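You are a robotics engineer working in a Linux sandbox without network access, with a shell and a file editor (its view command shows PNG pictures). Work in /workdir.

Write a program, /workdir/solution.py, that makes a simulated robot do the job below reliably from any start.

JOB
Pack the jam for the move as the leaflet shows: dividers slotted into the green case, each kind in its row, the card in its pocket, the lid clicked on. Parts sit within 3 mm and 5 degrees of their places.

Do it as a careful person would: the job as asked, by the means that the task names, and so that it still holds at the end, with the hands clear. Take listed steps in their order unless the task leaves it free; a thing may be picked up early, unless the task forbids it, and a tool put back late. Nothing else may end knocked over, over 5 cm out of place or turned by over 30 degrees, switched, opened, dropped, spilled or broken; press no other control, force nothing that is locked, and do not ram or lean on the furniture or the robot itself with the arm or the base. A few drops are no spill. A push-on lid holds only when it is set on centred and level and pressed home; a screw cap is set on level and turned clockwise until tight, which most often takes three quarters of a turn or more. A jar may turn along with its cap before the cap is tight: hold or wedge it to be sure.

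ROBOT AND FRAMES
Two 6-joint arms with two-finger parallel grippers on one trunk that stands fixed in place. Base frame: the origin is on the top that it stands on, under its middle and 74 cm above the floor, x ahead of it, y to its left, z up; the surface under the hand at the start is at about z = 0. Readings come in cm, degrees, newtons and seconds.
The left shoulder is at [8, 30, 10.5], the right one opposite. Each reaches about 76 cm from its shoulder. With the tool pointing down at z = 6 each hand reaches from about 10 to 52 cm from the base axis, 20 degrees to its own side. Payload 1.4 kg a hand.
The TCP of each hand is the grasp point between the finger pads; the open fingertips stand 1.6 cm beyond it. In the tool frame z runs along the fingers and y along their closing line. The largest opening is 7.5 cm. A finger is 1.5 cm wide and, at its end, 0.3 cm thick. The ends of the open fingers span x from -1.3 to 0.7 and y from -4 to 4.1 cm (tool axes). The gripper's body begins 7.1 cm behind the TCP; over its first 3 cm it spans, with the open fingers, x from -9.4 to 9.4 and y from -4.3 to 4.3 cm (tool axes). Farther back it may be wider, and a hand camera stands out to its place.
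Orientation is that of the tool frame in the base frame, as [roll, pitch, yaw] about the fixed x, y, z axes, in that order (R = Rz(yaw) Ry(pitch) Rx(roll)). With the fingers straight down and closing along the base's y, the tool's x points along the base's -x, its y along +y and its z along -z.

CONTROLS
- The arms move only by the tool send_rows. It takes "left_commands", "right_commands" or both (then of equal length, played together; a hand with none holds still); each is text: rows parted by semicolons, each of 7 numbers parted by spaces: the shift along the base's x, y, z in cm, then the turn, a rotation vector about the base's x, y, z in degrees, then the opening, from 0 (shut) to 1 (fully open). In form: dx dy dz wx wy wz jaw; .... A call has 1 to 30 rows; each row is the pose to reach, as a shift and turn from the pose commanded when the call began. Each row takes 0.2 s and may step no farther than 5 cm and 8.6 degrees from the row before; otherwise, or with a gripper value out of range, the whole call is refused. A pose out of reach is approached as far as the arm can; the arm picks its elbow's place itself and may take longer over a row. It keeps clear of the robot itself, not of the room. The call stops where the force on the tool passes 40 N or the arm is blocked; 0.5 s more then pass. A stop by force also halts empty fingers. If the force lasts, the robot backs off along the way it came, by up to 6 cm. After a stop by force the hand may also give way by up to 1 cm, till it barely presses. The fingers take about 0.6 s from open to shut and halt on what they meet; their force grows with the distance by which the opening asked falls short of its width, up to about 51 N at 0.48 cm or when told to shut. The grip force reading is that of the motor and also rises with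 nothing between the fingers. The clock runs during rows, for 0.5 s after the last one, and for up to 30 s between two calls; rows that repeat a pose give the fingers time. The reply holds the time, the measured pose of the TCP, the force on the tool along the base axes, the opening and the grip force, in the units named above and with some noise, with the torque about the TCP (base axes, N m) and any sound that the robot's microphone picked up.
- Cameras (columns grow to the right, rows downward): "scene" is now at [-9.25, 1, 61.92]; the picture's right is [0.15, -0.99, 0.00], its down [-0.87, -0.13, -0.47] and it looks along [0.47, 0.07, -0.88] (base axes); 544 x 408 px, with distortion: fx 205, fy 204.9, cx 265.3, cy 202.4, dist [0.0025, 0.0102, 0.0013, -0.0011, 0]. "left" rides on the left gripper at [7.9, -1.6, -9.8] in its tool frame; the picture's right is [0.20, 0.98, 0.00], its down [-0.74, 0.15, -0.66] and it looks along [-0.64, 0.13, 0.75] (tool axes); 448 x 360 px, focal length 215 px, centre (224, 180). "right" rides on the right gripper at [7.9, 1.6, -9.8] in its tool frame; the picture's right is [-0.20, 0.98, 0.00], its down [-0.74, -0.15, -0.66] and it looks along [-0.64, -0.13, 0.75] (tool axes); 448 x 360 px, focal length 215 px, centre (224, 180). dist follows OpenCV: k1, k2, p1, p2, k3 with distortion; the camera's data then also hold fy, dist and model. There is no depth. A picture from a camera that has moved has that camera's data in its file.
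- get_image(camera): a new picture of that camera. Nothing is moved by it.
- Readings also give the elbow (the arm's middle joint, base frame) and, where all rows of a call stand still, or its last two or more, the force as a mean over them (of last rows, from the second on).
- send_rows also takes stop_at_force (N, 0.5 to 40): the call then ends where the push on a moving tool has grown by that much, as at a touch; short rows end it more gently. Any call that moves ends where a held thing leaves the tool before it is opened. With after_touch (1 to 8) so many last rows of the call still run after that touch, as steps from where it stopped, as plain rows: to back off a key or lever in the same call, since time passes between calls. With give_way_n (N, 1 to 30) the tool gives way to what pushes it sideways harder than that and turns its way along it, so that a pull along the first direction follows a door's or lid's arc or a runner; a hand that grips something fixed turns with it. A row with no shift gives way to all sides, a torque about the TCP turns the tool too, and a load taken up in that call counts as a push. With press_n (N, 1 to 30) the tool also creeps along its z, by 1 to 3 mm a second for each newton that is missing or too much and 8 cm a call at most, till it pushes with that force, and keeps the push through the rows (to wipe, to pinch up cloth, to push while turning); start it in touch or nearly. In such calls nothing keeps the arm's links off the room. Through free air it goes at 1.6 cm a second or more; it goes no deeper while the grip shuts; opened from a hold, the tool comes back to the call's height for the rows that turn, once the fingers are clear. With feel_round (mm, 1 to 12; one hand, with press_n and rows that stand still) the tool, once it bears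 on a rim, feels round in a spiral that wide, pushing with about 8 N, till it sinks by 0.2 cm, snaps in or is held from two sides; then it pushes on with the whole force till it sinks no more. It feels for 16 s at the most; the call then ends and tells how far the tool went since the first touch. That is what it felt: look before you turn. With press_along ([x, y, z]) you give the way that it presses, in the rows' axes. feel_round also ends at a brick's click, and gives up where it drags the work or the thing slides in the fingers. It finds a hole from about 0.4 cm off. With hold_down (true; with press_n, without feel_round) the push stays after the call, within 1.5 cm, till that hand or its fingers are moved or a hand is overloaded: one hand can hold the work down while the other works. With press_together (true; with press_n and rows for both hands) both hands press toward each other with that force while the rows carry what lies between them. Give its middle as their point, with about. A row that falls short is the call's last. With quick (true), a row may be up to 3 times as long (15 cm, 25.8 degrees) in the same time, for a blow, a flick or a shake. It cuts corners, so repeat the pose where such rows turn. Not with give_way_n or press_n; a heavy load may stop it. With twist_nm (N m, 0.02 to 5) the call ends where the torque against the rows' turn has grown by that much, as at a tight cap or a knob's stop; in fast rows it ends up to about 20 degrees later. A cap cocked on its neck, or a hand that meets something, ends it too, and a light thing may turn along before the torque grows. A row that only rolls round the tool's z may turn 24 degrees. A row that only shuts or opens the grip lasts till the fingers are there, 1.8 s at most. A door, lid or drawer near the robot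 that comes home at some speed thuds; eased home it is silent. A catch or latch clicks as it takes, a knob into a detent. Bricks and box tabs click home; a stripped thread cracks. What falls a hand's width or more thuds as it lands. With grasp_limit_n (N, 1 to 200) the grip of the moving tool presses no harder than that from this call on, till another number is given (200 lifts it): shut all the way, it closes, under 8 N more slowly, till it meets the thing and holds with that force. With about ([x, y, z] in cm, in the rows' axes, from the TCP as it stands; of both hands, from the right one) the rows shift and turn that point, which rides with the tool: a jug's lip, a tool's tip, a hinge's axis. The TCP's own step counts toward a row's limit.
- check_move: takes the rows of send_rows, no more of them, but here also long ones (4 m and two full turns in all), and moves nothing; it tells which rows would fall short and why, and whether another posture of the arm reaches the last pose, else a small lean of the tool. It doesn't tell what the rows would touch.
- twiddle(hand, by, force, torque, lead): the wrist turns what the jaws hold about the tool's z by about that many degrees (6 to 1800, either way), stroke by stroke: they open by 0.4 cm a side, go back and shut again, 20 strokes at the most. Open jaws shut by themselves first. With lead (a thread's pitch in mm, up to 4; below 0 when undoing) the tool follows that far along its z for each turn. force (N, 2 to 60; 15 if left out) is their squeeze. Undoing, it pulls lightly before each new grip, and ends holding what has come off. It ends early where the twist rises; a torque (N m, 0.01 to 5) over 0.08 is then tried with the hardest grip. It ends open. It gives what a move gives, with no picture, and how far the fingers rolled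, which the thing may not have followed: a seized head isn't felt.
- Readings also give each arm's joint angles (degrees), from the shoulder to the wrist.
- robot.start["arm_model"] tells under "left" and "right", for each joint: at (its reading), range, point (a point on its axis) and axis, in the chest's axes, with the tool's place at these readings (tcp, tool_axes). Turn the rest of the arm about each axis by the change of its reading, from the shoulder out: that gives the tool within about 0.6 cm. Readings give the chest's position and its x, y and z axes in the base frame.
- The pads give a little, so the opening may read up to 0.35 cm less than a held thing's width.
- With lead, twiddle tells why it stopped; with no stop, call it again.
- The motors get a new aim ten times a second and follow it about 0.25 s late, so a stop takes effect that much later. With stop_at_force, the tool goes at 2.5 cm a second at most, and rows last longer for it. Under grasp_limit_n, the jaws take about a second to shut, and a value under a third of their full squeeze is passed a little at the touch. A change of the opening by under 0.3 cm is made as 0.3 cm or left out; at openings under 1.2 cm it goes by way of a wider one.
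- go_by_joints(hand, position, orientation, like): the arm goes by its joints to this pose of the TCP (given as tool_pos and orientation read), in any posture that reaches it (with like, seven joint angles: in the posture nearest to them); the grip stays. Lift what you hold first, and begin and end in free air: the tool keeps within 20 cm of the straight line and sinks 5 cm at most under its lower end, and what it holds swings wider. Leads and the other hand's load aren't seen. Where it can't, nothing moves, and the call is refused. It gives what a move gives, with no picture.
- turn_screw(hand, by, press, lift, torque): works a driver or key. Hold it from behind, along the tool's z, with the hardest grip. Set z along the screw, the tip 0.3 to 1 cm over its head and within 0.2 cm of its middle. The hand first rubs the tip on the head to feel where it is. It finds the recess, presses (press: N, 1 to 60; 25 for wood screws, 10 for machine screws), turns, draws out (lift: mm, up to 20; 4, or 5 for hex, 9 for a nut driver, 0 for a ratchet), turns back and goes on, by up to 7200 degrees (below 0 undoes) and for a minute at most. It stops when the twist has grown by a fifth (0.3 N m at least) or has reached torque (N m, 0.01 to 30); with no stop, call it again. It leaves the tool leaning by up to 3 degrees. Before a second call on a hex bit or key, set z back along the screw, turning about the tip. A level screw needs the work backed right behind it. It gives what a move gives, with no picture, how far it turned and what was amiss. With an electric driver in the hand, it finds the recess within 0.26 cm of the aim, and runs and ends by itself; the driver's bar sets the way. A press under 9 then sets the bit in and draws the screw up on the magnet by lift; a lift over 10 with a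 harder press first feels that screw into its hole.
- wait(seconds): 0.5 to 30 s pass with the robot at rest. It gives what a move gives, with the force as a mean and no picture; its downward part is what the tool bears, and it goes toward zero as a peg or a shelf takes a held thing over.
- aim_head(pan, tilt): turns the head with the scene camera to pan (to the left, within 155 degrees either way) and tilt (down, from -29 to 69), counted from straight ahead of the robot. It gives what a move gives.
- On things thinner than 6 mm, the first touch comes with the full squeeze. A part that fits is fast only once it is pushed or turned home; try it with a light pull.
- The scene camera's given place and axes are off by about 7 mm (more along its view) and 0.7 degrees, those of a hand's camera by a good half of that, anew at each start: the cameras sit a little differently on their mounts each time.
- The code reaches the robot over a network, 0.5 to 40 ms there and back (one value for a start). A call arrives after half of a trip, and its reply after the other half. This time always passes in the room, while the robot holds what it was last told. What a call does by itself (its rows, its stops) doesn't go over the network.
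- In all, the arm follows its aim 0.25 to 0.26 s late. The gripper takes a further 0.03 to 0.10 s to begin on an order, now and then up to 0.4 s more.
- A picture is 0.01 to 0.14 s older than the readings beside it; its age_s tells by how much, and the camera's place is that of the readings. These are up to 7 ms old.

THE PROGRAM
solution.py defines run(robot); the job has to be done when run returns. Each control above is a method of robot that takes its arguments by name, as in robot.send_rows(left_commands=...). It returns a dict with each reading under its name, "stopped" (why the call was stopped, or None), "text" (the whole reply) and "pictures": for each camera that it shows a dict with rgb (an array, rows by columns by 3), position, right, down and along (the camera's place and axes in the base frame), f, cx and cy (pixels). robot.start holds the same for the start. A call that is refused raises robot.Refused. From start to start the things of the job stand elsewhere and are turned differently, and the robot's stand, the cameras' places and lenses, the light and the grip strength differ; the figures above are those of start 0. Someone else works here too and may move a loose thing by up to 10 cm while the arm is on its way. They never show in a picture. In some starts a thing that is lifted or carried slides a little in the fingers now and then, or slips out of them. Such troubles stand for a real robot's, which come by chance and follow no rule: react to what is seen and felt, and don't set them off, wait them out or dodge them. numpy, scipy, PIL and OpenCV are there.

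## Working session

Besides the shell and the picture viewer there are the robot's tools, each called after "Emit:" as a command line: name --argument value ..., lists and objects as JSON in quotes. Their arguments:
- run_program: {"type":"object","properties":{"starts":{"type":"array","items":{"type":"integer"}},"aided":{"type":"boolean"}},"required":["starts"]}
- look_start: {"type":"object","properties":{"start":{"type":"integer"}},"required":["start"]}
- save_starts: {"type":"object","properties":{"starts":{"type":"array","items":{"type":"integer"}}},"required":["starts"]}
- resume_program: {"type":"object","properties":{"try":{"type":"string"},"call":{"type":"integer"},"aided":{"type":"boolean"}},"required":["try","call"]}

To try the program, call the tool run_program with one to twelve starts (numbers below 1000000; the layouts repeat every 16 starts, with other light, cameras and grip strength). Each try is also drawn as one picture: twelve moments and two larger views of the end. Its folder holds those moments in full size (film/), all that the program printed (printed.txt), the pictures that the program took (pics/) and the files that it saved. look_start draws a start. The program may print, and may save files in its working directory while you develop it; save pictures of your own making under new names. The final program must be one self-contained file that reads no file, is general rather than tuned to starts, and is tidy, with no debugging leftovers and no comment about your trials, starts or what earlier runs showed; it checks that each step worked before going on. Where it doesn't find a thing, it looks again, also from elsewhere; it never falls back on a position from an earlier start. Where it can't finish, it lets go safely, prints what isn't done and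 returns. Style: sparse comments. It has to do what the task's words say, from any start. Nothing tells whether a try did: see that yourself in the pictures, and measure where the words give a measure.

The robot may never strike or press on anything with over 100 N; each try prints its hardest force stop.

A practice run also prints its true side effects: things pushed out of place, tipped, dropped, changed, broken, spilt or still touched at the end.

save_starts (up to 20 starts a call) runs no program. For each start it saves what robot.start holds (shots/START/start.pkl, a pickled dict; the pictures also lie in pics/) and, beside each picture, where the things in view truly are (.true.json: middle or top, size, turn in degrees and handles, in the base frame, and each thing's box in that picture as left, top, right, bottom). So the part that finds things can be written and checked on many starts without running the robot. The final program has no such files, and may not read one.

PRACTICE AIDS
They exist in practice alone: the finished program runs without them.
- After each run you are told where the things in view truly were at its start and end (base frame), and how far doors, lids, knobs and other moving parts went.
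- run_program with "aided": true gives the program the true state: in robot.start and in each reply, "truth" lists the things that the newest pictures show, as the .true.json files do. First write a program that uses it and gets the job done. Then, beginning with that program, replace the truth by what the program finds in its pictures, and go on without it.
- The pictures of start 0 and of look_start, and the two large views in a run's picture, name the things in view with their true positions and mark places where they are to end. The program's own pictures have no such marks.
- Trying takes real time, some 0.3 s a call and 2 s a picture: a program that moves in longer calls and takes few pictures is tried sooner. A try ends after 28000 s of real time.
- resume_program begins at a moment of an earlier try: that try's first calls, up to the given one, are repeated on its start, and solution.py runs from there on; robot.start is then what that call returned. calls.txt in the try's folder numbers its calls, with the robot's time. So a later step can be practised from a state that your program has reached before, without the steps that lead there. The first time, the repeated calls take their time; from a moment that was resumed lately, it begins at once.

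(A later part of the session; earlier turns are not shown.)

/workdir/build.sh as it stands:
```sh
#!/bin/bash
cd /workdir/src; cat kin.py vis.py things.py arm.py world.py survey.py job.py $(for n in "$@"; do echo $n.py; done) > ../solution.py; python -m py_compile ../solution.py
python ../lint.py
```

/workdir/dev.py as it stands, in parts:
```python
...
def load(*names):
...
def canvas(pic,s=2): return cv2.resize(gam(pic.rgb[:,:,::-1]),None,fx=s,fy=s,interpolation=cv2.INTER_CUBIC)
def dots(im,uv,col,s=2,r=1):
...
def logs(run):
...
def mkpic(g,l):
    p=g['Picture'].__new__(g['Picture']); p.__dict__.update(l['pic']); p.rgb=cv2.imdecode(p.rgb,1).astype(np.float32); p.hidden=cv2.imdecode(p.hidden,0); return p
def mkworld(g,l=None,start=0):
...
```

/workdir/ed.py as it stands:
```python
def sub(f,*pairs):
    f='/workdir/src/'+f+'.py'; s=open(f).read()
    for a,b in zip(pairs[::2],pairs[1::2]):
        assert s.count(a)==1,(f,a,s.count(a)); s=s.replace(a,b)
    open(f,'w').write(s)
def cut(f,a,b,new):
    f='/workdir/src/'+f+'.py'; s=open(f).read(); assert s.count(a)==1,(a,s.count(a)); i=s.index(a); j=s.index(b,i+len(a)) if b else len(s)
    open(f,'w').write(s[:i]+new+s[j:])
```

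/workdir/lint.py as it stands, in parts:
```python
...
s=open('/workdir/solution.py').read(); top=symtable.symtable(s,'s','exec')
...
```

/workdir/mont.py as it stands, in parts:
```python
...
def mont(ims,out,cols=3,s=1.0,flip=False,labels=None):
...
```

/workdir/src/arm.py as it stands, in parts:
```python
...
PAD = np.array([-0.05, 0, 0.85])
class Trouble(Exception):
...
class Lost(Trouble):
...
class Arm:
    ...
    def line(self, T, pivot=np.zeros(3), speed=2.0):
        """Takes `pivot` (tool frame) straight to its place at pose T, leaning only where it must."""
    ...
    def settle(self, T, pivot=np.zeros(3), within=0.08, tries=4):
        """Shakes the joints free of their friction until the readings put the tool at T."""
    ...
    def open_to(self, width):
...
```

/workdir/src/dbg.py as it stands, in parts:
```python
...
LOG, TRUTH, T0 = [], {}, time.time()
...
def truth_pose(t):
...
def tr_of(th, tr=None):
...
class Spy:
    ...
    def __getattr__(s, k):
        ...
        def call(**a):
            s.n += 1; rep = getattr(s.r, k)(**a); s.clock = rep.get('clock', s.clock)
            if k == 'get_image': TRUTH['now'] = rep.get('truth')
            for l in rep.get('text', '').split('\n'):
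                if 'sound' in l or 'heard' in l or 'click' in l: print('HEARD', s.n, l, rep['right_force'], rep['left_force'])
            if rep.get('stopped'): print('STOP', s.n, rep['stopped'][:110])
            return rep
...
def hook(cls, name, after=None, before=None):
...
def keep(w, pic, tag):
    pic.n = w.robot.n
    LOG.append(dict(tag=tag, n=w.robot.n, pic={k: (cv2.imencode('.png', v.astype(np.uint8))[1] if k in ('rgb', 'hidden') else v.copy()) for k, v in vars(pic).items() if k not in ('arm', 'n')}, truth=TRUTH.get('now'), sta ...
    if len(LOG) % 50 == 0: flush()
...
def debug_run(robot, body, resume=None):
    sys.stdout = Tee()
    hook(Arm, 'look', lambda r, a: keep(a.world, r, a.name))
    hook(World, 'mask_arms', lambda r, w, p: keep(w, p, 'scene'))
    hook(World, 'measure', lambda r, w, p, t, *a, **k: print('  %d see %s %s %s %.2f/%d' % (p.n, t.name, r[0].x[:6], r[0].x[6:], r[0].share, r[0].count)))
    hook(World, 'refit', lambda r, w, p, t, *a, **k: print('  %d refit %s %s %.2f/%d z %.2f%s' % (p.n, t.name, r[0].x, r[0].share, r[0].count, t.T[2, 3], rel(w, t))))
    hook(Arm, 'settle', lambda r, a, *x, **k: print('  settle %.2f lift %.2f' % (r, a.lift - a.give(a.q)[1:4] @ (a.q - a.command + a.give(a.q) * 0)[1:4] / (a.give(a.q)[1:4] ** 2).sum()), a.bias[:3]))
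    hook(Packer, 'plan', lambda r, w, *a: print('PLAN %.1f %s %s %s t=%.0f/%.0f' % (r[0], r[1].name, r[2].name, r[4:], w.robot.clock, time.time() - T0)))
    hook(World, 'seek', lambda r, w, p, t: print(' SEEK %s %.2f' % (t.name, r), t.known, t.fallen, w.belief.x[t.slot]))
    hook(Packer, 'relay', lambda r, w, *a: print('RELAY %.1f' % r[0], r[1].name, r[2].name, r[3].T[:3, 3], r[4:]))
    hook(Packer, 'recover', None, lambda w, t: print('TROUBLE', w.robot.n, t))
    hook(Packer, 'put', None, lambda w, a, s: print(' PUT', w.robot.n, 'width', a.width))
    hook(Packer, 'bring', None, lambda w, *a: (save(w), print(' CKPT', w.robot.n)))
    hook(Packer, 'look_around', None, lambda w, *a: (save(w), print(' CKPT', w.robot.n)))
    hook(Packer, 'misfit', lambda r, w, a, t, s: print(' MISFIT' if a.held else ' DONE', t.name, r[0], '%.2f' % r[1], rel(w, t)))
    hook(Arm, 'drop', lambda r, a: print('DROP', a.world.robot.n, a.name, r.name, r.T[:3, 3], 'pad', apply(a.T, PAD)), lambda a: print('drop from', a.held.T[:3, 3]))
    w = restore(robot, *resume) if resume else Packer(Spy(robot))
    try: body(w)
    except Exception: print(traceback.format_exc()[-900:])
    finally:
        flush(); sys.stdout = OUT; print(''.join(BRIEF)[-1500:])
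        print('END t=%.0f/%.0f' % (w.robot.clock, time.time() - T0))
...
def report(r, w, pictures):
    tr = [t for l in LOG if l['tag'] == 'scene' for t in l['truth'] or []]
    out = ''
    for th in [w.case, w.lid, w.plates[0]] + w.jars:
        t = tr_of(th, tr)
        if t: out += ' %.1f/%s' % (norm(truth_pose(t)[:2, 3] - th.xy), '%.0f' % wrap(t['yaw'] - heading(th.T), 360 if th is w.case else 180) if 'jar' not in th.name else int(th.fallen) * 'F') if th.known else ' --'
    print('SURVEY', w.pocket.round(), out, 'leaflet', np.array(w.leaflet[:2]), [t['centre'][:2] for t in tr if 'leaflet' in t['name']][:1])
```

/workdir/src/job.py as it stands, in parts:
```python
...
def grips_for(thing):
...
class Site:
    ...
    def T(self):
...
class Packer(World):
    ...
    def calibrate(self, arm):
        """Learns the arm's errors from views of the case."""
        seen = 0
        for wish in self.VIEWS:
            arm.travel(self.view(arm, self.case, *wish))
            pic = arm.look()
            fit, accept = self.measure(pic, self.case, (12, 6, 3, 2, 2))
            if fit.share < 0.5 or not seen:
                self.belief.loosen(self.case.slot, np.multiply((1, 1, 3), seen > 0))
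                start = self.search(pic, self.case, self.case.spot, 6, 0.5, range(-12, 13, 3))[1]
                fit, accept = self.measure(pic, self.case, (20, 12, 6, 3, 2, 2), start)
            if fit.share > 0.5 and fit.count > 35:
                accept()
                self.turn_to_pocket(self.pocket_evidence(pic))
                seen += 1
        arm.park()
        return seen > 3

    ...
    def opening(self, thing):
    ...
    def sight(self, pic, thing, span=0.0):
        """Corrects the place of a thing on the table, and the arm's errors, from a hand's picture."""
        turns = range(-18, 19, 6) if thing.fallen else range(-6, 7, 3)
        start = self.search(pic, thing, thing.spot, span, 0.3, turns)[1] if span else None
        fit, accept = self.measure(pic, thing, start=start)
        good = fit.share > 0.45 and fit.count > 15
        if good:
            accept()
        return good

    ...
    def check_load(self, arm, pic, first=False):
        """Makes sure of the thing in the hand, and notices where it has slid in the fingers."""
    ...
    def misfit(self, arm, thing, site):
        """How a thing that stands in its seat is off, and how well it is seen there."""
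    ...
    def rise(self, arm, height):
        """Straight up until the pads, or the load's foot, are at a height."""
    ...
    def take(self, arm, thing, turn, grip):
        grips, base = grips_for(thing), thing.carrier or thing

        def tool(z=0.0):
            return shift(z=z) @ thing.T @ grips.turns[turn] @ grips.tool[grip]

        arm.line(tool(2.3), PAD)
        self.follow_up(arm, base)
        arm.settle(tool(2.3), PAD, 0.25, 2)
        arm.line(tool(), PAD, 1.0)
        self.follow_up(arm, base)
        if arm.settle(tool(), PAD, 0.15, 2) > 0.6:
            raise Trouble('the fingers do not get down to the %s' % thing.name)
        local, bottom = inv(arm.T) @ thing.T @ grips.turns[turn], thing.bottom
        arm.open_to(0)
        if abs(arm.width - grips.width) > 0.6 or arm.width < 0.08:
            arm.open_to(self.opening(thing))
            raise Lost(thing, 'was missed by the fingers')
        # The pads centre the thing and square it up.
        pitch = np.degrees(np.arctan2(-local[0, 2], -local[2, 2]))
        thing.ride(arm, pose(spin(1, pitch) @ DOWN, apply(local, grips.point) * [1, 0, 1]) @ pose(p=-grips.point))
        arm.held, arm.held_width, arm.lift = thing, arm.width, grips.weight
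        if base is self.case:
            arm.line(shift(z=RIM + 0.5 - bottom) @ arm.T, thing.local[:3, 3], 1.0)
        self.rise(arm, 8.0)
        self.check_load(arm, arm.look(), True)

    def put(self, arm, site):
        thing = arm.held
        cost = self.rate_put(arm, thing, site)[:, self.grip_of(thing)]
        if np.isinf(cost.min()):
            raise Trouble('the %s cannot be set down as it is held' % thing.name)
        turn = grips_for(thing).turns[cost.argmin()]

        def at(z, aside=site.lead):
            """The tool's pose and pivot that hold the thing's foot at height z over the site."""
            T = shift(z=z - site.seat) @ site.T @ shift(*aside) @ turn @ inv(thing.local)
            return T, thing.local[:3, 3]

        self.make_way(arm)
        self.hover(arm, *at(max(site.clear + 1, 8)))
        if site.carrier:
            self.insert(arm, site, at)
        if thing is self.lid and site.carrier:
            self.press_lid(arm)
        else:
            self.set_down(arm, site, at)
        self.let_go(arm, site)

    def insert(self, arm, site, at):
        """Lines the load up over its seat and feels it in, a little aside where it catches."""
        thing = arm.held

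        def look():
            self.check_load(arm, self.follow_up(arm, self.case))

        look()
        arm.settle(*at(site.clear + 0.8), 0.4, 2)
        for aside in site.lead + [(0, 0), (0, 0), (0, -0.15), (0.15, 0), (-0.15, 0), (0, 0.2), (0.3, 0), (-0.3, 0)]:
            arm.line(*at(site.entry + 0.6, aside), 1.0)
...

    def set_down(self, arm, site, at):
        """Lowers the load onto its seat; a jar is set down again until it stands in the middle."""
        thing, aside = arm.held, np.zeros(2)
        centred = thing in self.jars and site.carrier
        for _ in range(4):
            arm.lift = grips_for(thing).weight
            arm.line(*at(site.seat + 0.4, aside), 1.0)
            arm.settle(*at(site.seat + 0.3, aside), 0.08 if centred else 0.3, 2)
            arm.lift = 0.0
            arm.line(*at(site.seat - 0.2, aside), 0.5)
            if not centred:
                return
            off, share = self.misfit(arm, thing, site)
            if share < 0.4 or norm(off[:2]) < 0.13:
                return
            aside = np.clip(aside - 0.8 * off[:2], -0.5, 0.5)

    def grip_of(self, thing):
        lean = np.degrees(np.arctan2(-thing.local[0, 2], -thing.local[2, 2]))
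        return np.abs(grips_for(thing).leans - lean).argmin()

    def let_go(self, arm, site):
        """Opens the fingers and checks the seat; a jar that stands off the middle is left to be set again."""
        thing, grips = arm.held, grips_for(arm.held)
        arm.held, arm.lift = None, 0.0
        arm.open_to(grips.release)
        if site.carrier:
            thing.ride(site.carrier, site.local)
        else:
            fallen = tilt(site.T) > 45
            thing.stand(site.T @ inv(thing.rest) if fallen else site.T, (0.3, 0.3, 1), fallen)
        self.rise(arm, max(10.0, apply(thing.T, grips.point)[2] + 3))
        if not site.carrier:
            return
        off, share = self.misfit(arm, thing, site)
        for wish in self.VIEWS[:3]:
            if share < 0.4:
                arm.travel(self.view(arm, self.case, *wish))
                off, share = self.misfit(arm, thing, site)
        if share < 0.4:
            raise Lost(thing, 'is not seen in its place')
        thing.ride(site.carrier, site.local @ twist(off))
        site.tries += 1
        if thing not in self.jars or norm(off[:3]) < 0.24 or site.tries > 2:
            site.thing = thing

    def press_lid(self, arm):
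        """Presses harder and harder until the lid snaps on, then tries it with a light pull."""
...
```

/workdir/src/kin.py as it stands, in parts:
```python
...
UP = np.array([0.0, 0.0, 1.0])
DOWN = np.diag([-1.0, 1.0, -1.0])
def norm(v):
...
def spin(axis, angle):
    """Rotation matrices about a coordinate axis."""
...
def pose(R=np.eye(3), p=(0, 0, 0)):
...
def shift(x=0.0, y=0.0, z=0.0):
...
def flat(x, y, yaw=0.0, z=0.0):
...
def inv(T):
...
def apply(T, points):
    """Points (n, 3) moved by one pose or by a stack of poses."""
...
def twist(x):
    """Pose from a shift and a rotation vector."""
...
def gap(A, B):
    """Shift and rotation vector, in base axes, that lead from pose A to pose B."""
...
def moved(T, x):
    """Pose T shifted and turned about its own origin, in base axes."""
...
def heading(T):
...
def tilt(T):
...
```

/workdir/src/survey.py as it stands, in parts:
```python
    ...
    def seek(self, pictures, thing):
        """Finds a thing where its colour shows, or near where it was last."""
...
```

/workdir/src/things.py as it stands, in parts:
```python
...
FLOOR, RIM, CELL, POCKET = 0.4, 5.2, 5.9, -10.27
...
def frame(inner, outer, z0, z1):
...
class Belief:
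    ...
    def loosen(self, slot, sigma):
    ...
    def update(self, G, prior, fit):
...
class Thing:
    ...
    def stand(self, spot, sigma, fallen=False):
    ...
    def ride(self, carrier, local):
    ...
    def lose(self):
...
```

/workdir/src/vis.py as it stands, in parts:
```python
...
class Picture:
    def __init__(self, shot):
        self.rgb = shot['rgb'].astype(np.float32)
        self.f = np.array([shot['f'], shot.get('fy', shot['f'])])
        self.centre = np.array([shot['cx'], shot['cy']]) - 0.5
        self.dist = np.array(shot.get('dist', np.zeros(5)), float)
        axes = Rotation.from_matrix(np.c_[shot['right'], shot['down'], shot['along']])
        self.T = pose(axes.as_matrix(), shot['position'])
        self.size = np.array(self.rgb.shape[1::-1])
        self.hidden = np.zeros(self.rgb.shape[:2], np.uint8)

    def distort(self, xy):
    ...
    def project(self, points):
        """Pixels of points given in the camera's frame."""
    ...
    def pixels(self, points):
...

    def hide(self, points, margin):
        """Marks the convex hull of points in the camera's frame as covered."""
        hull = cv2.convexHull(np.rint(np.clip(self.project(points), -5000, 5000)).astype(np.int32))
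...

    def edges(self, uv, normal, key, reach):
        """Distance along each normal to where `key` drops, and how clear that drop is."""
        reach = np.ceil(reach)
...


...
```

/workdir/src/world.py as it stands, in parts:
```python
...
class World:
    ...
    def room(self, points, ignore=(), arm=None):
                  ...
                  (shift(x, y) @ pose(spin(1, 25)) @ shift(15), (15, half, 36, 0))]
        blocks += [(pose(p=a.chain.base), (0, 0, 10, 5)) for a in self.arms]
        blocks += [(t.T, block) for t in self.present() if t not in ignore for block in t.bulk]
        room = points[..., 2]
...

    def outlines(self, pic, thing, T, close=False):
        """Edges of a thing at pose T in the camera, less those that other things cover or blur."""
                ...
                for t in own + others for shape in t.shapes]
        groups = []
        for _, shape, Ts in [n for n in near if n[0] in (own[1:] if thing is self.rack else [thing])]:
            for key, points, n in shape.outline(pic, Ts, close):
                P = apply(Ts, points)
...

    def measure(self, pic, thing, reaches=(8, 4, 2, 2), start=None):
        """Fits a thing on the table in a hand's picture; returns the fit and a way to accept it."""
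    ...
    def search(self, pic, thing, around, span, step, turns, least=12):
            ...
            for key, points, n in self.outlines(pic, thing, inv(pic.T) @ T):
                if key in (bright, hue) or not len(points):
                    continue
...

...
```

View /workdir/v/a.png

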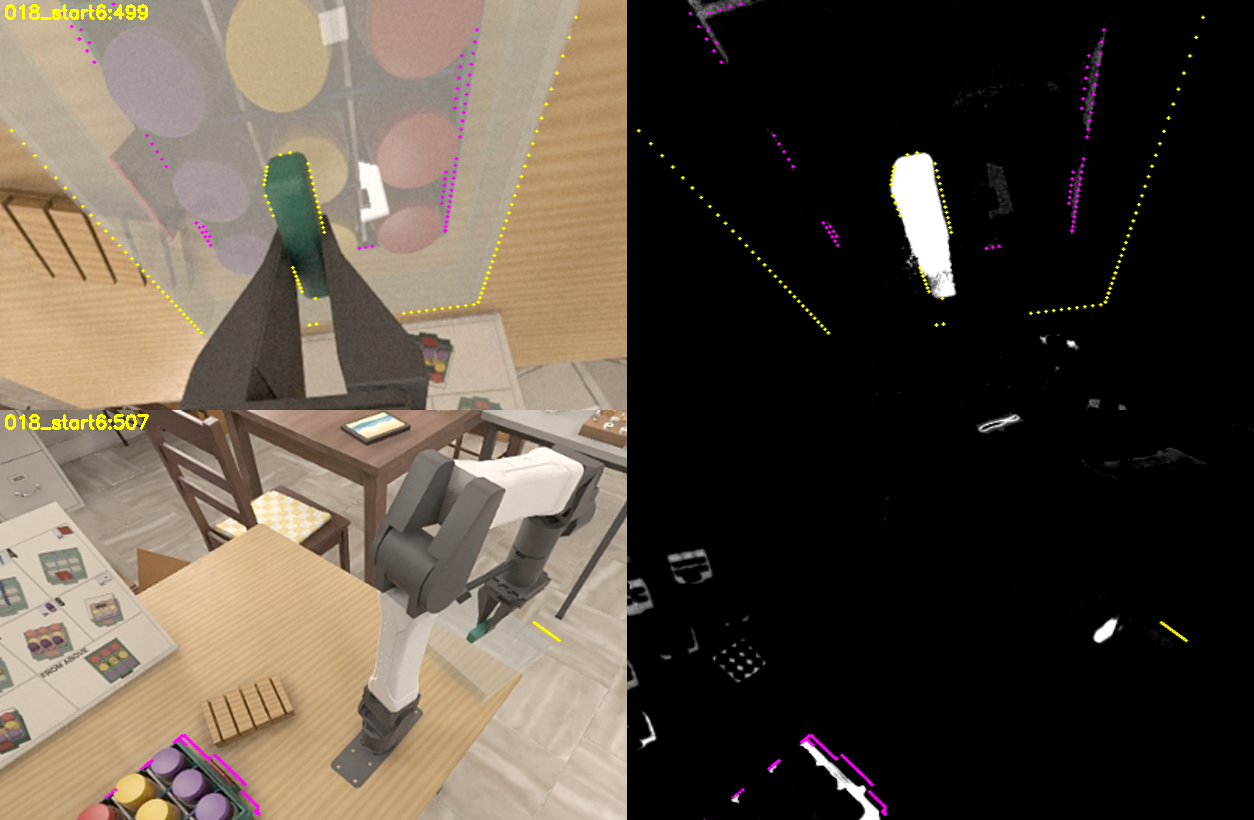

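```bash
cd /workdir && cat > e1.py <<'E'
from ed import *
sub('world','''        blocks += [(pose(p=a.chain.base), (0, 0, 10, 5)) for a in self.arms]
''','''        blocks += [(pose(p=a.chain.base), block) for a in self.arms for block in ((0, 0, 10, 5), (3.6, 10, 6.5, 0))]
''','''        groups = []
        for _, shape, Ts in [n for n in near if n[0] in (own[1:] if thing is self.rack else [thing])]:
''','''        groups, shown = [], own[1:] if thing is self.rack else [thing]
        if self.lid.carrier or not pic.arm:
            shown += [t for t in own[1:] if t in self.jars]
        for _, shape, Ts in [n for n in near if n[0] in shown]:
''','if key in (bright, hue) or not len(points):','if key in (bright, hue, jam) or not len(points):')
sub('vis','''        self.hidden = np.zeros(self.rgb.shape[:2], np.uint8)
''','''        self.hidden, self.arm = np.zeros(self.rgb.shape[:2], np.uint8), None
''','''    def edges(self, uv''','''    def unveiled(self, points):
        """A copy without the haze of a clear sheet that spans points in the camera's frame."""
        pic, mask = copy.copy(self), np.zeros_like(self.hidden)
        cv2.fillConvexPoly(mask, cv2.convexHull(np.rint(np.clip(self.project(points), -5000, 5000)).astype(np.int32)), 1)
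        veil = np.percentile(self.rgb[(mask > 0) & (self.hidden == 0)], 12, axis=0)
        pic.rgb = np.where(mask[..., None], np.clip((self.rgb - 0.85 * veil) * 2, 0, 255), self.rgb).astype(np.float32)
        return pic

    def edges(self, uv''')
sub('dev' and 'dbg',"if k not in ('arm', 'n')","if k not in ('arm', 'n')")
E
python e1.py; sed -i "s/p.hidden=cv2.imdecode(p.hidden,0); return p/p.hidden=cv2.imdecode(p.hidden,0); p.arm=None; return p/" dev.py
cat > t26.py <<'E'
from dev import *
import os
g=load('kin','vis','things','arm','world','survey','job','dbg'); globals().update(g)
ims=[]
for r in sorted(os.listdir('runs')):
    if r<'012': continue
    try: L=logs(r)
    except Exception: continue
    for l in L:
        if l['tag']=='scene' or l['state']['things'][2][2] not in ('left','right'): continue
        w=mkworld(g,l)
        if norm(w.lid.xy-w.case.xy)>3: continue
        p=mkpic(g,l); p.arm=w.lid.carrier; w.belief.P=np.eye(len(w.belief.x))*1e-3; w.belief.loosen(w.case.slot,(.3,.3,1))
        c,t=tr_of(w.case,l['truth']),tr_of(w.lid,l['truth'])
        true=apply(inv(truth_pose(c)),t['centre'])[:2] if c and t else np.nan
        out=''
        for q in (p,p.unveiled(apply(inv(p.T)@w.lid.T,w.lid.skin))):
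            f,_=w.measure(q,w.case); C=flat(*(w.belief.x[w.case.slot]+f.x[6:]))
            out+=' | %.2f/%d err %s'%(f.share,f.count,apply(inv(C),apply(w.lid.T,UP*2.8))[:2]-true)
        print(r,l['n'],'z %.1f'%w.lid.T[2,3],out)
        if len(ims)<2 or l['n']%5==0 and len(ims)<6:
            im=canvas(q,1)
            for key,P,N in w.outlines(q,w.case,inv(p.T)@C,True): dots(im,p.pixels(apply(C,P)),(255,0,255),1,.8)
            ims.append(im[:290])
mont(ims,'v/a.png',3,1)
E
python t26.py
```

```text
013_start0 82 z 7.8  | 0.62/93 err [-0.24  0.05] | 0.76/115 err [-0.28  0.03]
013_start0 86 z 5.3  | 0.58/87 err [-0.32  0.08] | 0.68/103 err [-0.24  0.05]
013_start0 92 z 5.8  | 0.59/89 err [-0.33  0.06] | 0.72/108 err [-0.36  0.04]
013_start0 98 z 4.5  | 0.49/72 err [-0.17 -0.09] | 0.60/87 err [-0.21 -0.1 ]
013_start0 100 z 4.7  | 0.52/76 err [-0.15 -0.03] | 0.67/98 err [-0.16 -0.  ]
013_start0 104 z 4.5  | 0.49/72 err [-0.14 -0.03] | 0.60/87 err [-0.18 -0.05]
013_start0 107 z 4.6  | 0.50/74 err [-0.23 -0.04] | 0.64/94 err [-0.27 -0.05]
013_start0 110 z 4.6  | 0.48/70 err [-0.24  0.03] | 0.60/88 err [-0.27  0.  ]
013_start0 113 z 4.6  | 0.49/72 err [-0.23  0.01] | 0.59/86 err [-0.26 -0.  ]
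013_start0 116 z 4.4  | 0.48/69 err [-0.23  0.05] | 0.58/84 err [-0.26  0.03]
013_start0 119 z 4.4  | 0.48/69 err [-0.22  0.02] | 0.55/79 err [-0.23  0.02]
013_start0 122 z 4.2  | 0.48/68 err [-0.32  0.05] | 0.54/79 err [-0.37  0.08]
013_start0 125 z 4.2  | 0.54/84 err [-0.37  0.02] | 0.59/81 err [-0.73  0.17]
013_start0 129 z 4.1  | 0.53/73 err [-0.42  0.  ] | 0.66/102 err [-0.43 -0.02]
013_start3 80 z 7.9  | 0.61/93 err [ 0.14 -0.08] | 0.81/123 err [ 0.18 -0.07]
013_start3 82 z 5.3  | 0.57/89 err [ 0.04 -0.11] | 0.75/116 err [ 0.06 -0.12]
013_start3 88 z 5.7  | 0.58/90 err [ 0.11 -0.04] | 0.80/123 err [ 0.16 -0.04]
013_start3 91 z 4.5  | 0.59/96 err [0.09 0.03] | 0.69/113 err [0.11 0.01]
013_start3 93 z 4.9  | 0.59/89 err [ 0.11 -0.01] | 0.77/116 err [ 0.14 -0.02]
013_start3 97 z 4.5  | 0.59/90 err [0.15 0.07] | 0.69/104 err [0.18 0.04]
013_start3 100 z 4.6  | 0.50/75 err [0.14 0.08] | 0.65/98 err [0.16 0.05]
013_start3 103 z 4.6  | 0.48/72 err [0.13 0.07] | 0.59/89 err [0.16 0.05]
013_start3 106 z 4.5  | 0.48/72 err [ 0.14 -0.05] | 0.66/98 err [ 0.18 -0.04]
013_start3 109 z 4.5  | 0.50/74 err [0.14 0.05] | 0.67/99 err [0.17 0.04]
013_start3 112 z 4.4  | 0.50/74 err [0.16 0.02] | 0.62/92 err [0.18 0.02]
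013_start3 115 z 4.3  | 0.59/88 err [ 0.16 -0.06] | 0.77/114 err [ 0.19 -0.06]
013_start3 118 z 4.2  | 0.60/90 err [ 0.15 -0.07] | 0.80/120 err [ 0.19 -0.06]
013_start3 121 z 4.1  | 0.61/91 err [ 0.16 -0.07] | 0.80/119 err [ 0.22 -0.03]
015_start3 495 z 8.2  | 0.32/235 err [-0.17 -0.15] | 0.56/415 err [-0.21 -0.17]
015_start3 497 z 5.8  | 0.28/206 err [-0.14 -0.24] | 0.50/366 err [-0.09 -0.2 ]
015_start3 501 z 6.0  | 0.26/190 err [-0.13 -0.24] | 0.51/378 err [-0.12 -0.22]
018_start6 499 z 8.0  | 0.42/314 err [ 0.13 -0.07] | 0.75/562 err [0.13 0.02]
018_start6 511 z 8.1  | 0.05/34 err [ 3.01 -0.05] | 0.19/140 err [3.11 0.1 ]
018_start6 523 z 8.3  | 0.42/311 err [ 0.1  -0.01] | 0.71/536 err [0.09 0.08]
018_start6 535 z 8.4  | 0.04/32 err [ 5.65 -0.9 ] | 0.25/186 err [ 5.35 -0.64]
```

View /workdir/v/a.png

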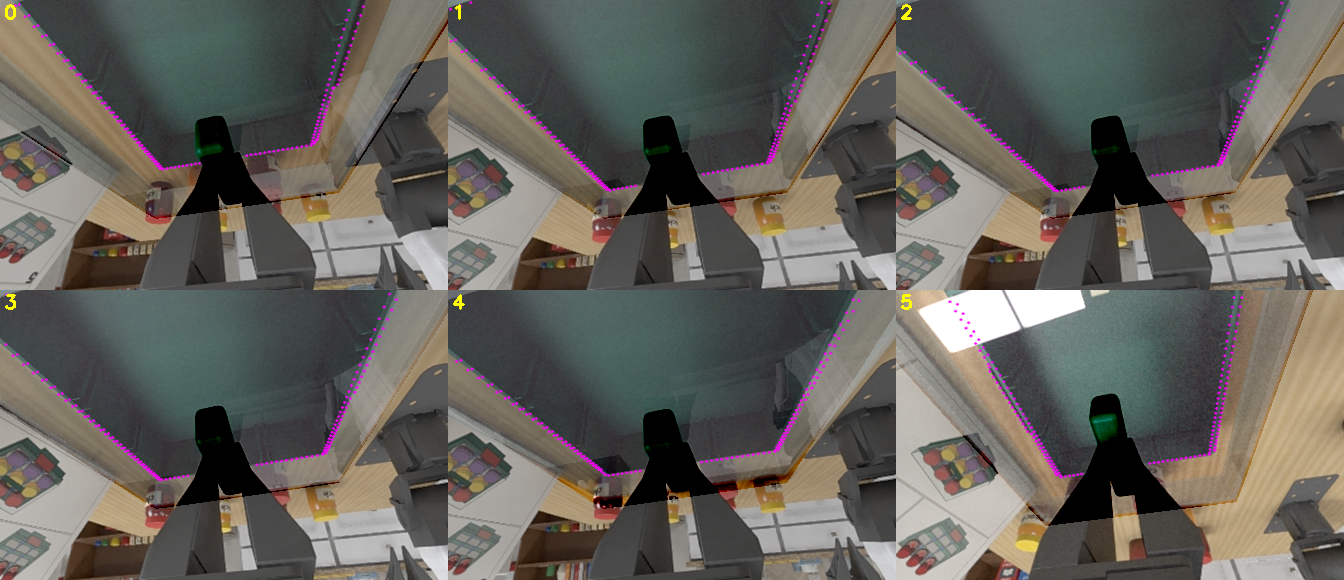

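```bash
cd /workdir && cat > t27.py <<'E'
from dev import *
g=load('kin','vis','things','arm','world','survey','job','dbg'); globals().update(g)
ims=[]
for r,n in (('015_start3',497),('018_start6',499)):
    l=[l for l in logs(r) if l['n']==n][0]; w=mkworld(g,l)
    p=mkpic(g,l); p.arm=w.lid.carrier; w.belief.P=np.eye(len(w.belief.x))*1e-3; w.belief.loosen(w.case.slot,(.3,.3,1))
    q=p.unveiled(apply(inv(p.T)@w.lid.T,w.lid.skin)); f,_=w.measure(q,w.case); C=flat(*(w.belief.x[w.case.slot]+f.x[6:])); q.T=moved(p.T,f.x[:6])
    im=canvas(q,1.5)
    for key,P,N in w.outlines(q,w.case,inv(q.T)@C,True):
        if not len(P): continue
        uv=q.pixels(apply(C,P)); d,t=q.edges(uv,N,key,2); ok=(np.abs(d)<1.1)&(t>.146)
        dots(im,uv[ok],(0,255,0),1.5,1); dots(im,uv[~ok&(t>.146)],(0,0,255),1.5,1); dots(im,uv[t<=.146],(255,0,0),1.5,1)
    ims.append(im[:430])
mont(ims,'v/a.png',2,1)
L=logs('018_start6'); S=[l for l in L if l['tag']=='scene' and 499<l['n']<=508]
w=mkworld(g,S[-1]); P=[mkpic(g,l) for l in S]; print(w.case.xy)
hook(World,'search',lambda r,w,p,t,a,span,*x: span<1 and print('%.2f'%r[0],r[1][:2,3],heading(r[1]).round(),end='; '))
w.case.lose(); print(w.seek(P,w.case),w.case.xy)
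E
python t27.py
```

```text
[20.34  3.65]
0.48 [15.8  3.4] 1.0; 0.42 [15.3  3.9] -0.0; 0.18 [18.  -0.8] 37.0; 0.16 [9.94 0.15] 33.0; 0.48 [15.64  3.35] 1.0; 0.17 [16.54  6.85] -32.0; 0.18 [17.94 -0.75] 37.0; 0.73 [20.64  3.65] -1.0; 0.18 [18.84  6.55] -23.0; 0.13 [28.64  0.45] -30.0; 0.31 [26.54  3.65] -1.0; 0.13 [25.34  6.55] 52.0; 0.7257778042370511 [20.54  3.81]
```

View /workdir/v/a.png

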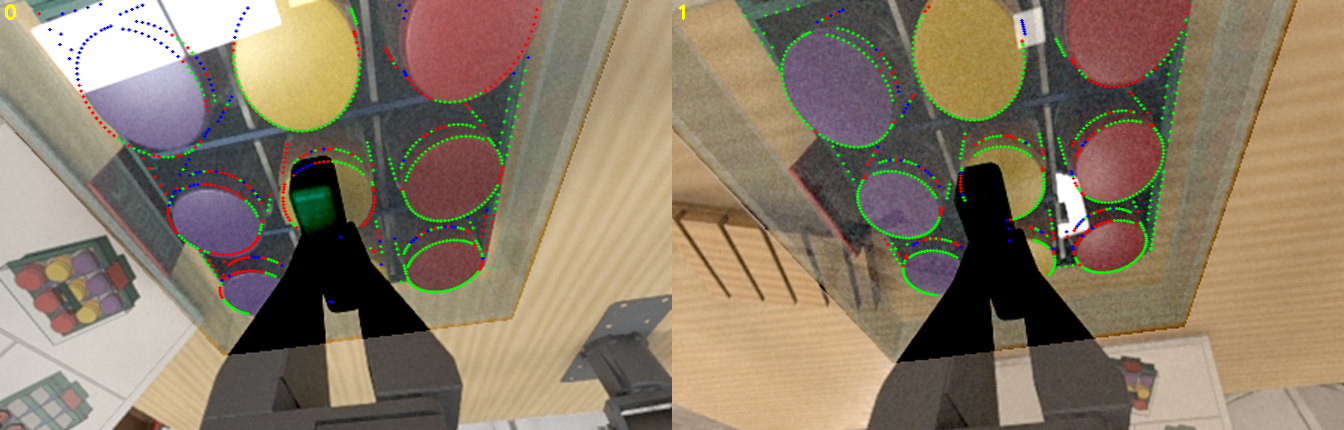

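```bash
cd /workdir && for r in 018_start6 018_start9 018_start2; do echo $r; grep -E "MISFIT|DONE" runs/$r/debug.txt | grep jar | sed -E 's/ +/ /g; s/ -?0\. -?0\. -?0\. -?0\. \]/]/; s/yaw.*//' | awk '{print}' | cut -c1-130; done | sed -E 's/\] 0\./] s/; s/ jar//' | awk 'NR<200' | python -c "
import sys,re
for l in sys.stdin:
    v=re.findall(r'-?\d+\.\d*',l.replace('] s','] 0.'))
    print(l.strip() if len(v)<10 else '%s %s off %s %s sh %s true %s %s'%(l.split()[0][0],l.split()[1][0],v[0],v[1],v[6],v[7],v[8]))
" | paste - - -
```

```text
018_start6	M c off -0.06 0.09 sh 0.92 true -6.02 6.	DONE cherry [-0.01 0.2] s94 | true [-6.02 6.1 3.8 ] err [-0.12 0.2 0. ]
M c off -0.14 0.22 sh 0.95 true 5.78 6.2	M c off -0.07 -0.05 sh 0.95 true 5.89 5.9	D c off -0.06 -0.09 sh 0.98 true 5.79 5.9
M c off -0.25 0.23 sh 0.89 true -0.32 6.2	M c off 0.05 -0.04 sh 0.91 true -0.01 5.9	D c off 0.06 0.11 sh 0.97 true -0.02 6.
M p off -0.03 0.16 sh 0.88 true -5.91 0.2	MISFIT peach [ 0.18 0.3] s26 | true [-5.91 -0.1 3.8 ] err [-0.04 0.04 -0. ]	D p off 0.13 -0.12 sh 0.95 true -5.81 -0.1
M p off -0.03 0.02 sh 0.93 true 5.99 0.1	DONE peach [ 0.16 0.03] s94 | true [5.99 0.1 3.8 ] err [0.09 0.1 0. ]	M p off 0.04 0.05 sh 0.94 true 0.09 0.1
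DONE peach [ 0.08 0.02] s95 | true [0.09 0.1 3.8 ] err [0.09 0.1 0. ]	M f off 0.04 -0.07 sh 0.80 true -5.81 -6.	D f off 0.23 -0.03 sh 0.93 true -5.71 -6.
M f off -0.09 0.06 sh 0.89 true 5.89 -5.8	D f off -0.05 0.11 sh 0.90 true 5.89 -5.8	M f off 0.09 -0.05 sh 0.85 true 0.09 -5.9
D f off 0.19 0.01 sh 0.94 true 0.19 -5.9	018_start9	M c off 0.06 -0.05 sh 0.91 true 6.11 5.89
DONE cherry [ 0.08 -0.09] s99 | true [6.11 5.79 3.8 ] err [ 0.21 -0.11 0. ]	M c off 0.11 -0.13 sh 0.94 true 0.11 5.7	M c off -0.04 0.06 sh 0.86 true 0.01 5.9
D c off -0.07 -0.09 sh 1.00 true 0.01 5.8	M c off 0.07 -0.06 sh 0.88 true -5.89 5.9	D c off -0.02 -0.04 sh 0.88 true -5.89 5.9
MISFIT peach [ 0.09 -0.19] s94 | true [ 6.01 -0.2 3.8 ] err [ 0.08 -0.07 0.1 ]	MISFIT peach [-0.01 -0.03] s93 | true [6.01 0.1 3.8 ] err [0.19 0.05 0.11]	D p off 0.02 0.02 sh 0.98 true 5.91 -0.
M p off 0.14 -0.01 sh 0.89 true 0.11 -0.	MISFIT peach [ 0.01 -0.06] s89 | true [ 0.01 -0. 3.8 ] err [0.02 0.02 0.04]	D p off -0.07 -0.05 sh 0.97 true 0.01 -0.
M p off 0.18 0. sh 0.87 true -5.79 0.	M p off 0.08 -0.01 sh 0.89 true -5.89 -0.1	D p off 0.01 -0.12 sh 0.93 true -5.89 -0.1
M f off 0.12 0.02 sh 0.88 true 6.01 -5.91	DONE fig [ 0.18 -0.04] s89 | true [ 6.11 -5.91 3.8 ] err [ 0.21 -0.01 0. ]	M f off 0.23 -0.04 sh 0.91 true 0.21 -6.
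M f off 0.04 -0.01 sh 0.90 true 0.01 -5.9	D f off -0.04 -0.14 sh 0.97 true -0.09 -6.	M f off 0.17 0.05 sh 1.00 true -5.69 -5.8
M f off -0.01 -0.11 sh 0.99 true -5.8 -6.	DONE fig [ 0.07 -0.17] s96 | true [-5.8 -6. 3.8] err [ 0.1 -0.1 0. ]	018_start2
M c off -0.05 -0.02 sh 0.81 true -6.01 5.82	DONE cherry [-0.04 -0.05] s80 | true [-6.01 5.82 3.8 ] err [-0.11 -0.08 0. ]	M c off -0.04 -0.08 sh 0.92 true -0.16 5.8
D c off -0.1 -0.08 sh 0.89 true -0.26 5.82	M c off -0.08 -0.01 sh 0.89 true 5.53 6.03	D c off -0.32 0.1 sh 0.94 true 5.55 6.12
MISFIT cherry [-0.16 -0.03] s95 | true [5.82 5.96 3.8 ] err [0.01 0.06 0.06]	MISFIT cherry [-0.07 -0.02] s95 | true [5.92 5.94 3.8 ] err [0.04 0.03 0.04]	D c off -0.03 -0.04 sh 0.94 true 5.92 5.94
MISFIT peach [-0.03 -0.06] s79 | true [-5.95 -0.15 3.8 ] err [-0.08 -0.14 0.07]	D p off -0.08 -0.05 sh 0.93 true -5.95 -0.15	M p off -0.04 0. sh 0.88 true -0.06 0.03
D p off -0.11 0.04 sh 0.98 true -0.06 0.03	M p off -0.14 -0.06 sh 0.76 true 5.79 0.01	M p off 0.01 0.05 sh 0.78 true 5.91 0.09
DONE peach [-0.01 0.05] s92 | true [5.91 0.09 3.8 ] err [0.01 0.09 0. ]	M f off -0.16 -0.01 sh 0.79 true -5.97 -6.	M f off 0.05 0.01 sh 0.85 true -5.73 -5.85
DONE fig [ 0.01 0.1] s85 | true [-5.82 -5.82 3.8 ] err [0.08 0.08 0. ]	M f off 0.01 -0.09 sh 0.86 true 5.87 -5.85	D f off -0.18 0.07 sh 0.92 true 5.77 -5.83
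```

```bash
cd /workdir && cat > e1.py <<'E'
from ed import *
cut('job',"        local, bottom = inv(arm.T)","    def put(self",'''        bottom = thing.bottom
        self.grasp(arm, thing, thing.T @ grips.turns[turn])
        if base is self.case:
            arm.line(shift(z=RIM + 0.5 - bottom) @ arm.T, thing.local[:3, 3], 1.0)
        self.rise(arm, 8.0)
        self.check_load(arm, arm.look(), True)

    def grasp(self, arm, thing, T):
        """Shuts the fingers on a thing at pose T; the pads centre it and square it up."""
        grips, local = grips_for(thing), inv(arm.T) @ T
        arm.open_to(0)
        if abs(arm.width - grips.width) > 0.6 or arm.width < 0.08:
            arm.open_to(self.opening(thing))
            raise Lost(thing, 'was missed by the fingers')
        pitch = np.degrees(np.arctan2(-local[0, 2], -local[2, 2]))
        thing.ride(arm, pose(spin(1, pitch) @ DOWN, apply(local, grips.point) * [1, 0, 1]) @ pose(p=-grips.point))
        arm.held, arm.held_width, arm.lift = thing, arm.width, grips.weight

''')
sub('job','''        if thing is self.lid and site.carrier:
            self.press_lid(arm)
        else:
            self.set_down(arm, site, at)
        self.let_go(arm, site)
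''','''        if thing is self.lid and site.carrier:
            self.press_lid(arm)
        else:
            self.set_down(arm, site, at)
        self.let_go(arm, site)
        for _ in range(3 if thing in self.jars and site.carrier else 0):
            off, share = self.misfit(arm, thing, site)
            if share < 0.4 or norm(off[:2]) < 0.15:
                break
            self.grasp(arm, thing, site.T @ twist(off) @ turn)
            self.set_down(arm, site, at)
            self.let_go(arm, site)
        self.rise(arm, max(10.0, apply(arm.T, PAD)[2] + 3))
        if site.carrier:
            self.check_seat(arm, thing, site)
''')
cut('job','    def set_down(self','    def grip_of(','''    def set_down(self, arm, site, at):
        within = 0.08 if arm.held in self.jars and site.carrier else 0.3
        arm.line(*at(site.seat + 0.4, (0, 0)), 1.0)
        if arm.held.bottom > site.seat + 1.3 or arm.settle(*at(site.seat + 0.3, (0, 0)), within, 2) > 0.8:
            raise Trouble('something is in the way of the %s' % arm.held.name)
        arm.lift = 0.0
        arm.line(*at(site.seat - 0.2, (0, 0)), 0.5)

''')
cut('job','    def let_go(self',"        off, share = self.misfit(arm, thing, site)\n        for wish",'''    def let_go(self, arm, site):
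        thing, arm.held, arm.lift = arm.held, None, 0.0
        arm.open_to(grips_for(thing).release)
        if site.carrier:
            thing.ride(site.carrier, site.local)
        else:
            fallen = tilt(site.T) > 45
            thing.stand(site.T @ inv(thing.rest) if fallen else site.T, (0.3, 0.3, 1), fallen)

    def check_seat(self, arm, thing, site):
        """Counts a site as filled once its thing is seen there; a jar off the middle is set again."""
''')
sub('job','''        good = fit.share > 0.45 and fit.count > 15
''','''        good = fit.share > (0.35 if self.lid.carrier else 0.45) and fit.count > 15
''','''        pic = arm.look()
        self.belief.loosen(thing.slot, (0.03, 0.03, 0.1))
        if not self.sight(pic, thing, span):
            self.belief.loosen(thing.slot, (1, 1, 3))
            if not self.sight(pic, thing, 2.4):
                raise Lost(thing)
        return pic
''','''        pic = clear = arm.look()
        if self.lid.carrier:
            clear = pic.unveiled(apply(inv(pic.T) @ self.lid.T, self.lid.skin))
        self.belief.loosen(thing.slot, (0.03, 0.03, 0.1))
        if not self.sight(clear, thing, span):
            self.belief.loosen(thing.slot, (1, 1, 3))
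            if not self.sight(clear, thing, 2.4):
                raise Lost(thing)
        pic.T = clear.T
        return pic
''')
cut('vis','    def hide(self','    def unveiled','''    def hull(self, points):
        return cv2.convexHull(np.rint(np.clip(self.project(points), -5000, 5000)).astype(np.int32))

    def hide(self, points, margin):
        """Marks the convex hull of points in the camera's frame as covered."""
        cv2.fillConvexPoly(self.hidden, self.hull(points), 1)
        cv2.polylines(self.hidden, [self.hull(points)], True, 1, 2 * margin + 1)

''')
sub('vis','''        pic, mask = copy.copy(self), np.zeros_like(self.hidden)
        cv2.fillConvexPoly(mask, cv2.convexHull(np.rint(np.clip(self.project(points), -5000, 5000)).astype(np.int32)), 1)
''','''        pic, mask = copy.copy(self), cv2.fillConvexPoly(np.zeros_like(self.hidden), self.hull(points), 1)
''')
sub('dbg',"hook(World, 'refit', lambda r, w, p, t, *a, **k: print(","hook(World, 'refit', lambda r, w, p, t, *a, **k: k or print(",
"print(' MISFIT' if a.held else ' DONE', t.name,","print(' DONE' if apply(a.T, PAD)[2] > 9 else ' MISFIT', t.name,",
"    hook(Packer, 'recover',","    hook(Packer, 'check_load', lambda r, w, a, *x: norm(gap(TRUTH['l'], a.held.local) * [1, 1, 1, .1, .1, .1]) > .3 and print('SLID', w.robot.n, a.held.name, gap(TRUTH['l'], a.held.local)), lambda w, a, *x: TRUTH.update(l=a.held.local))\n    hook(Packer, 'recover',",
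"print('SURVEY', w.pocket.round(), out, 'leaflet', np.array(w.leaflet[:2]), [t['centre'][:2] for t in tr if 'leaflet' in t['name']][:1])","print(' SURVEY', w.pocket.round(), out)",
"print('STOP', s.n, rep['stopped'][:110])","print('STOP', s.n, rep['stopped'][:70])")
E
python e1.py; ./build.sh dbg ex6; python t26.py | tail -3; cp -r src old/src_019
```

```text
ATTR? w sum 280
018_start6 511 z 8.1  | 0.05/34 err [ 3.01 -0.05] | 0.19/140 err [3.11 0.1 ]
018_start6 523 z 8.3  | 0.42/311 err [ 0.1  -0.01] | 0.71/536 err [0.09 0.08]
018_start6 535 z 8.4  | 0.04/32 err [ 5.65 -0.9 ] | 0.25/186 err [ 5.35 -0.64]
```

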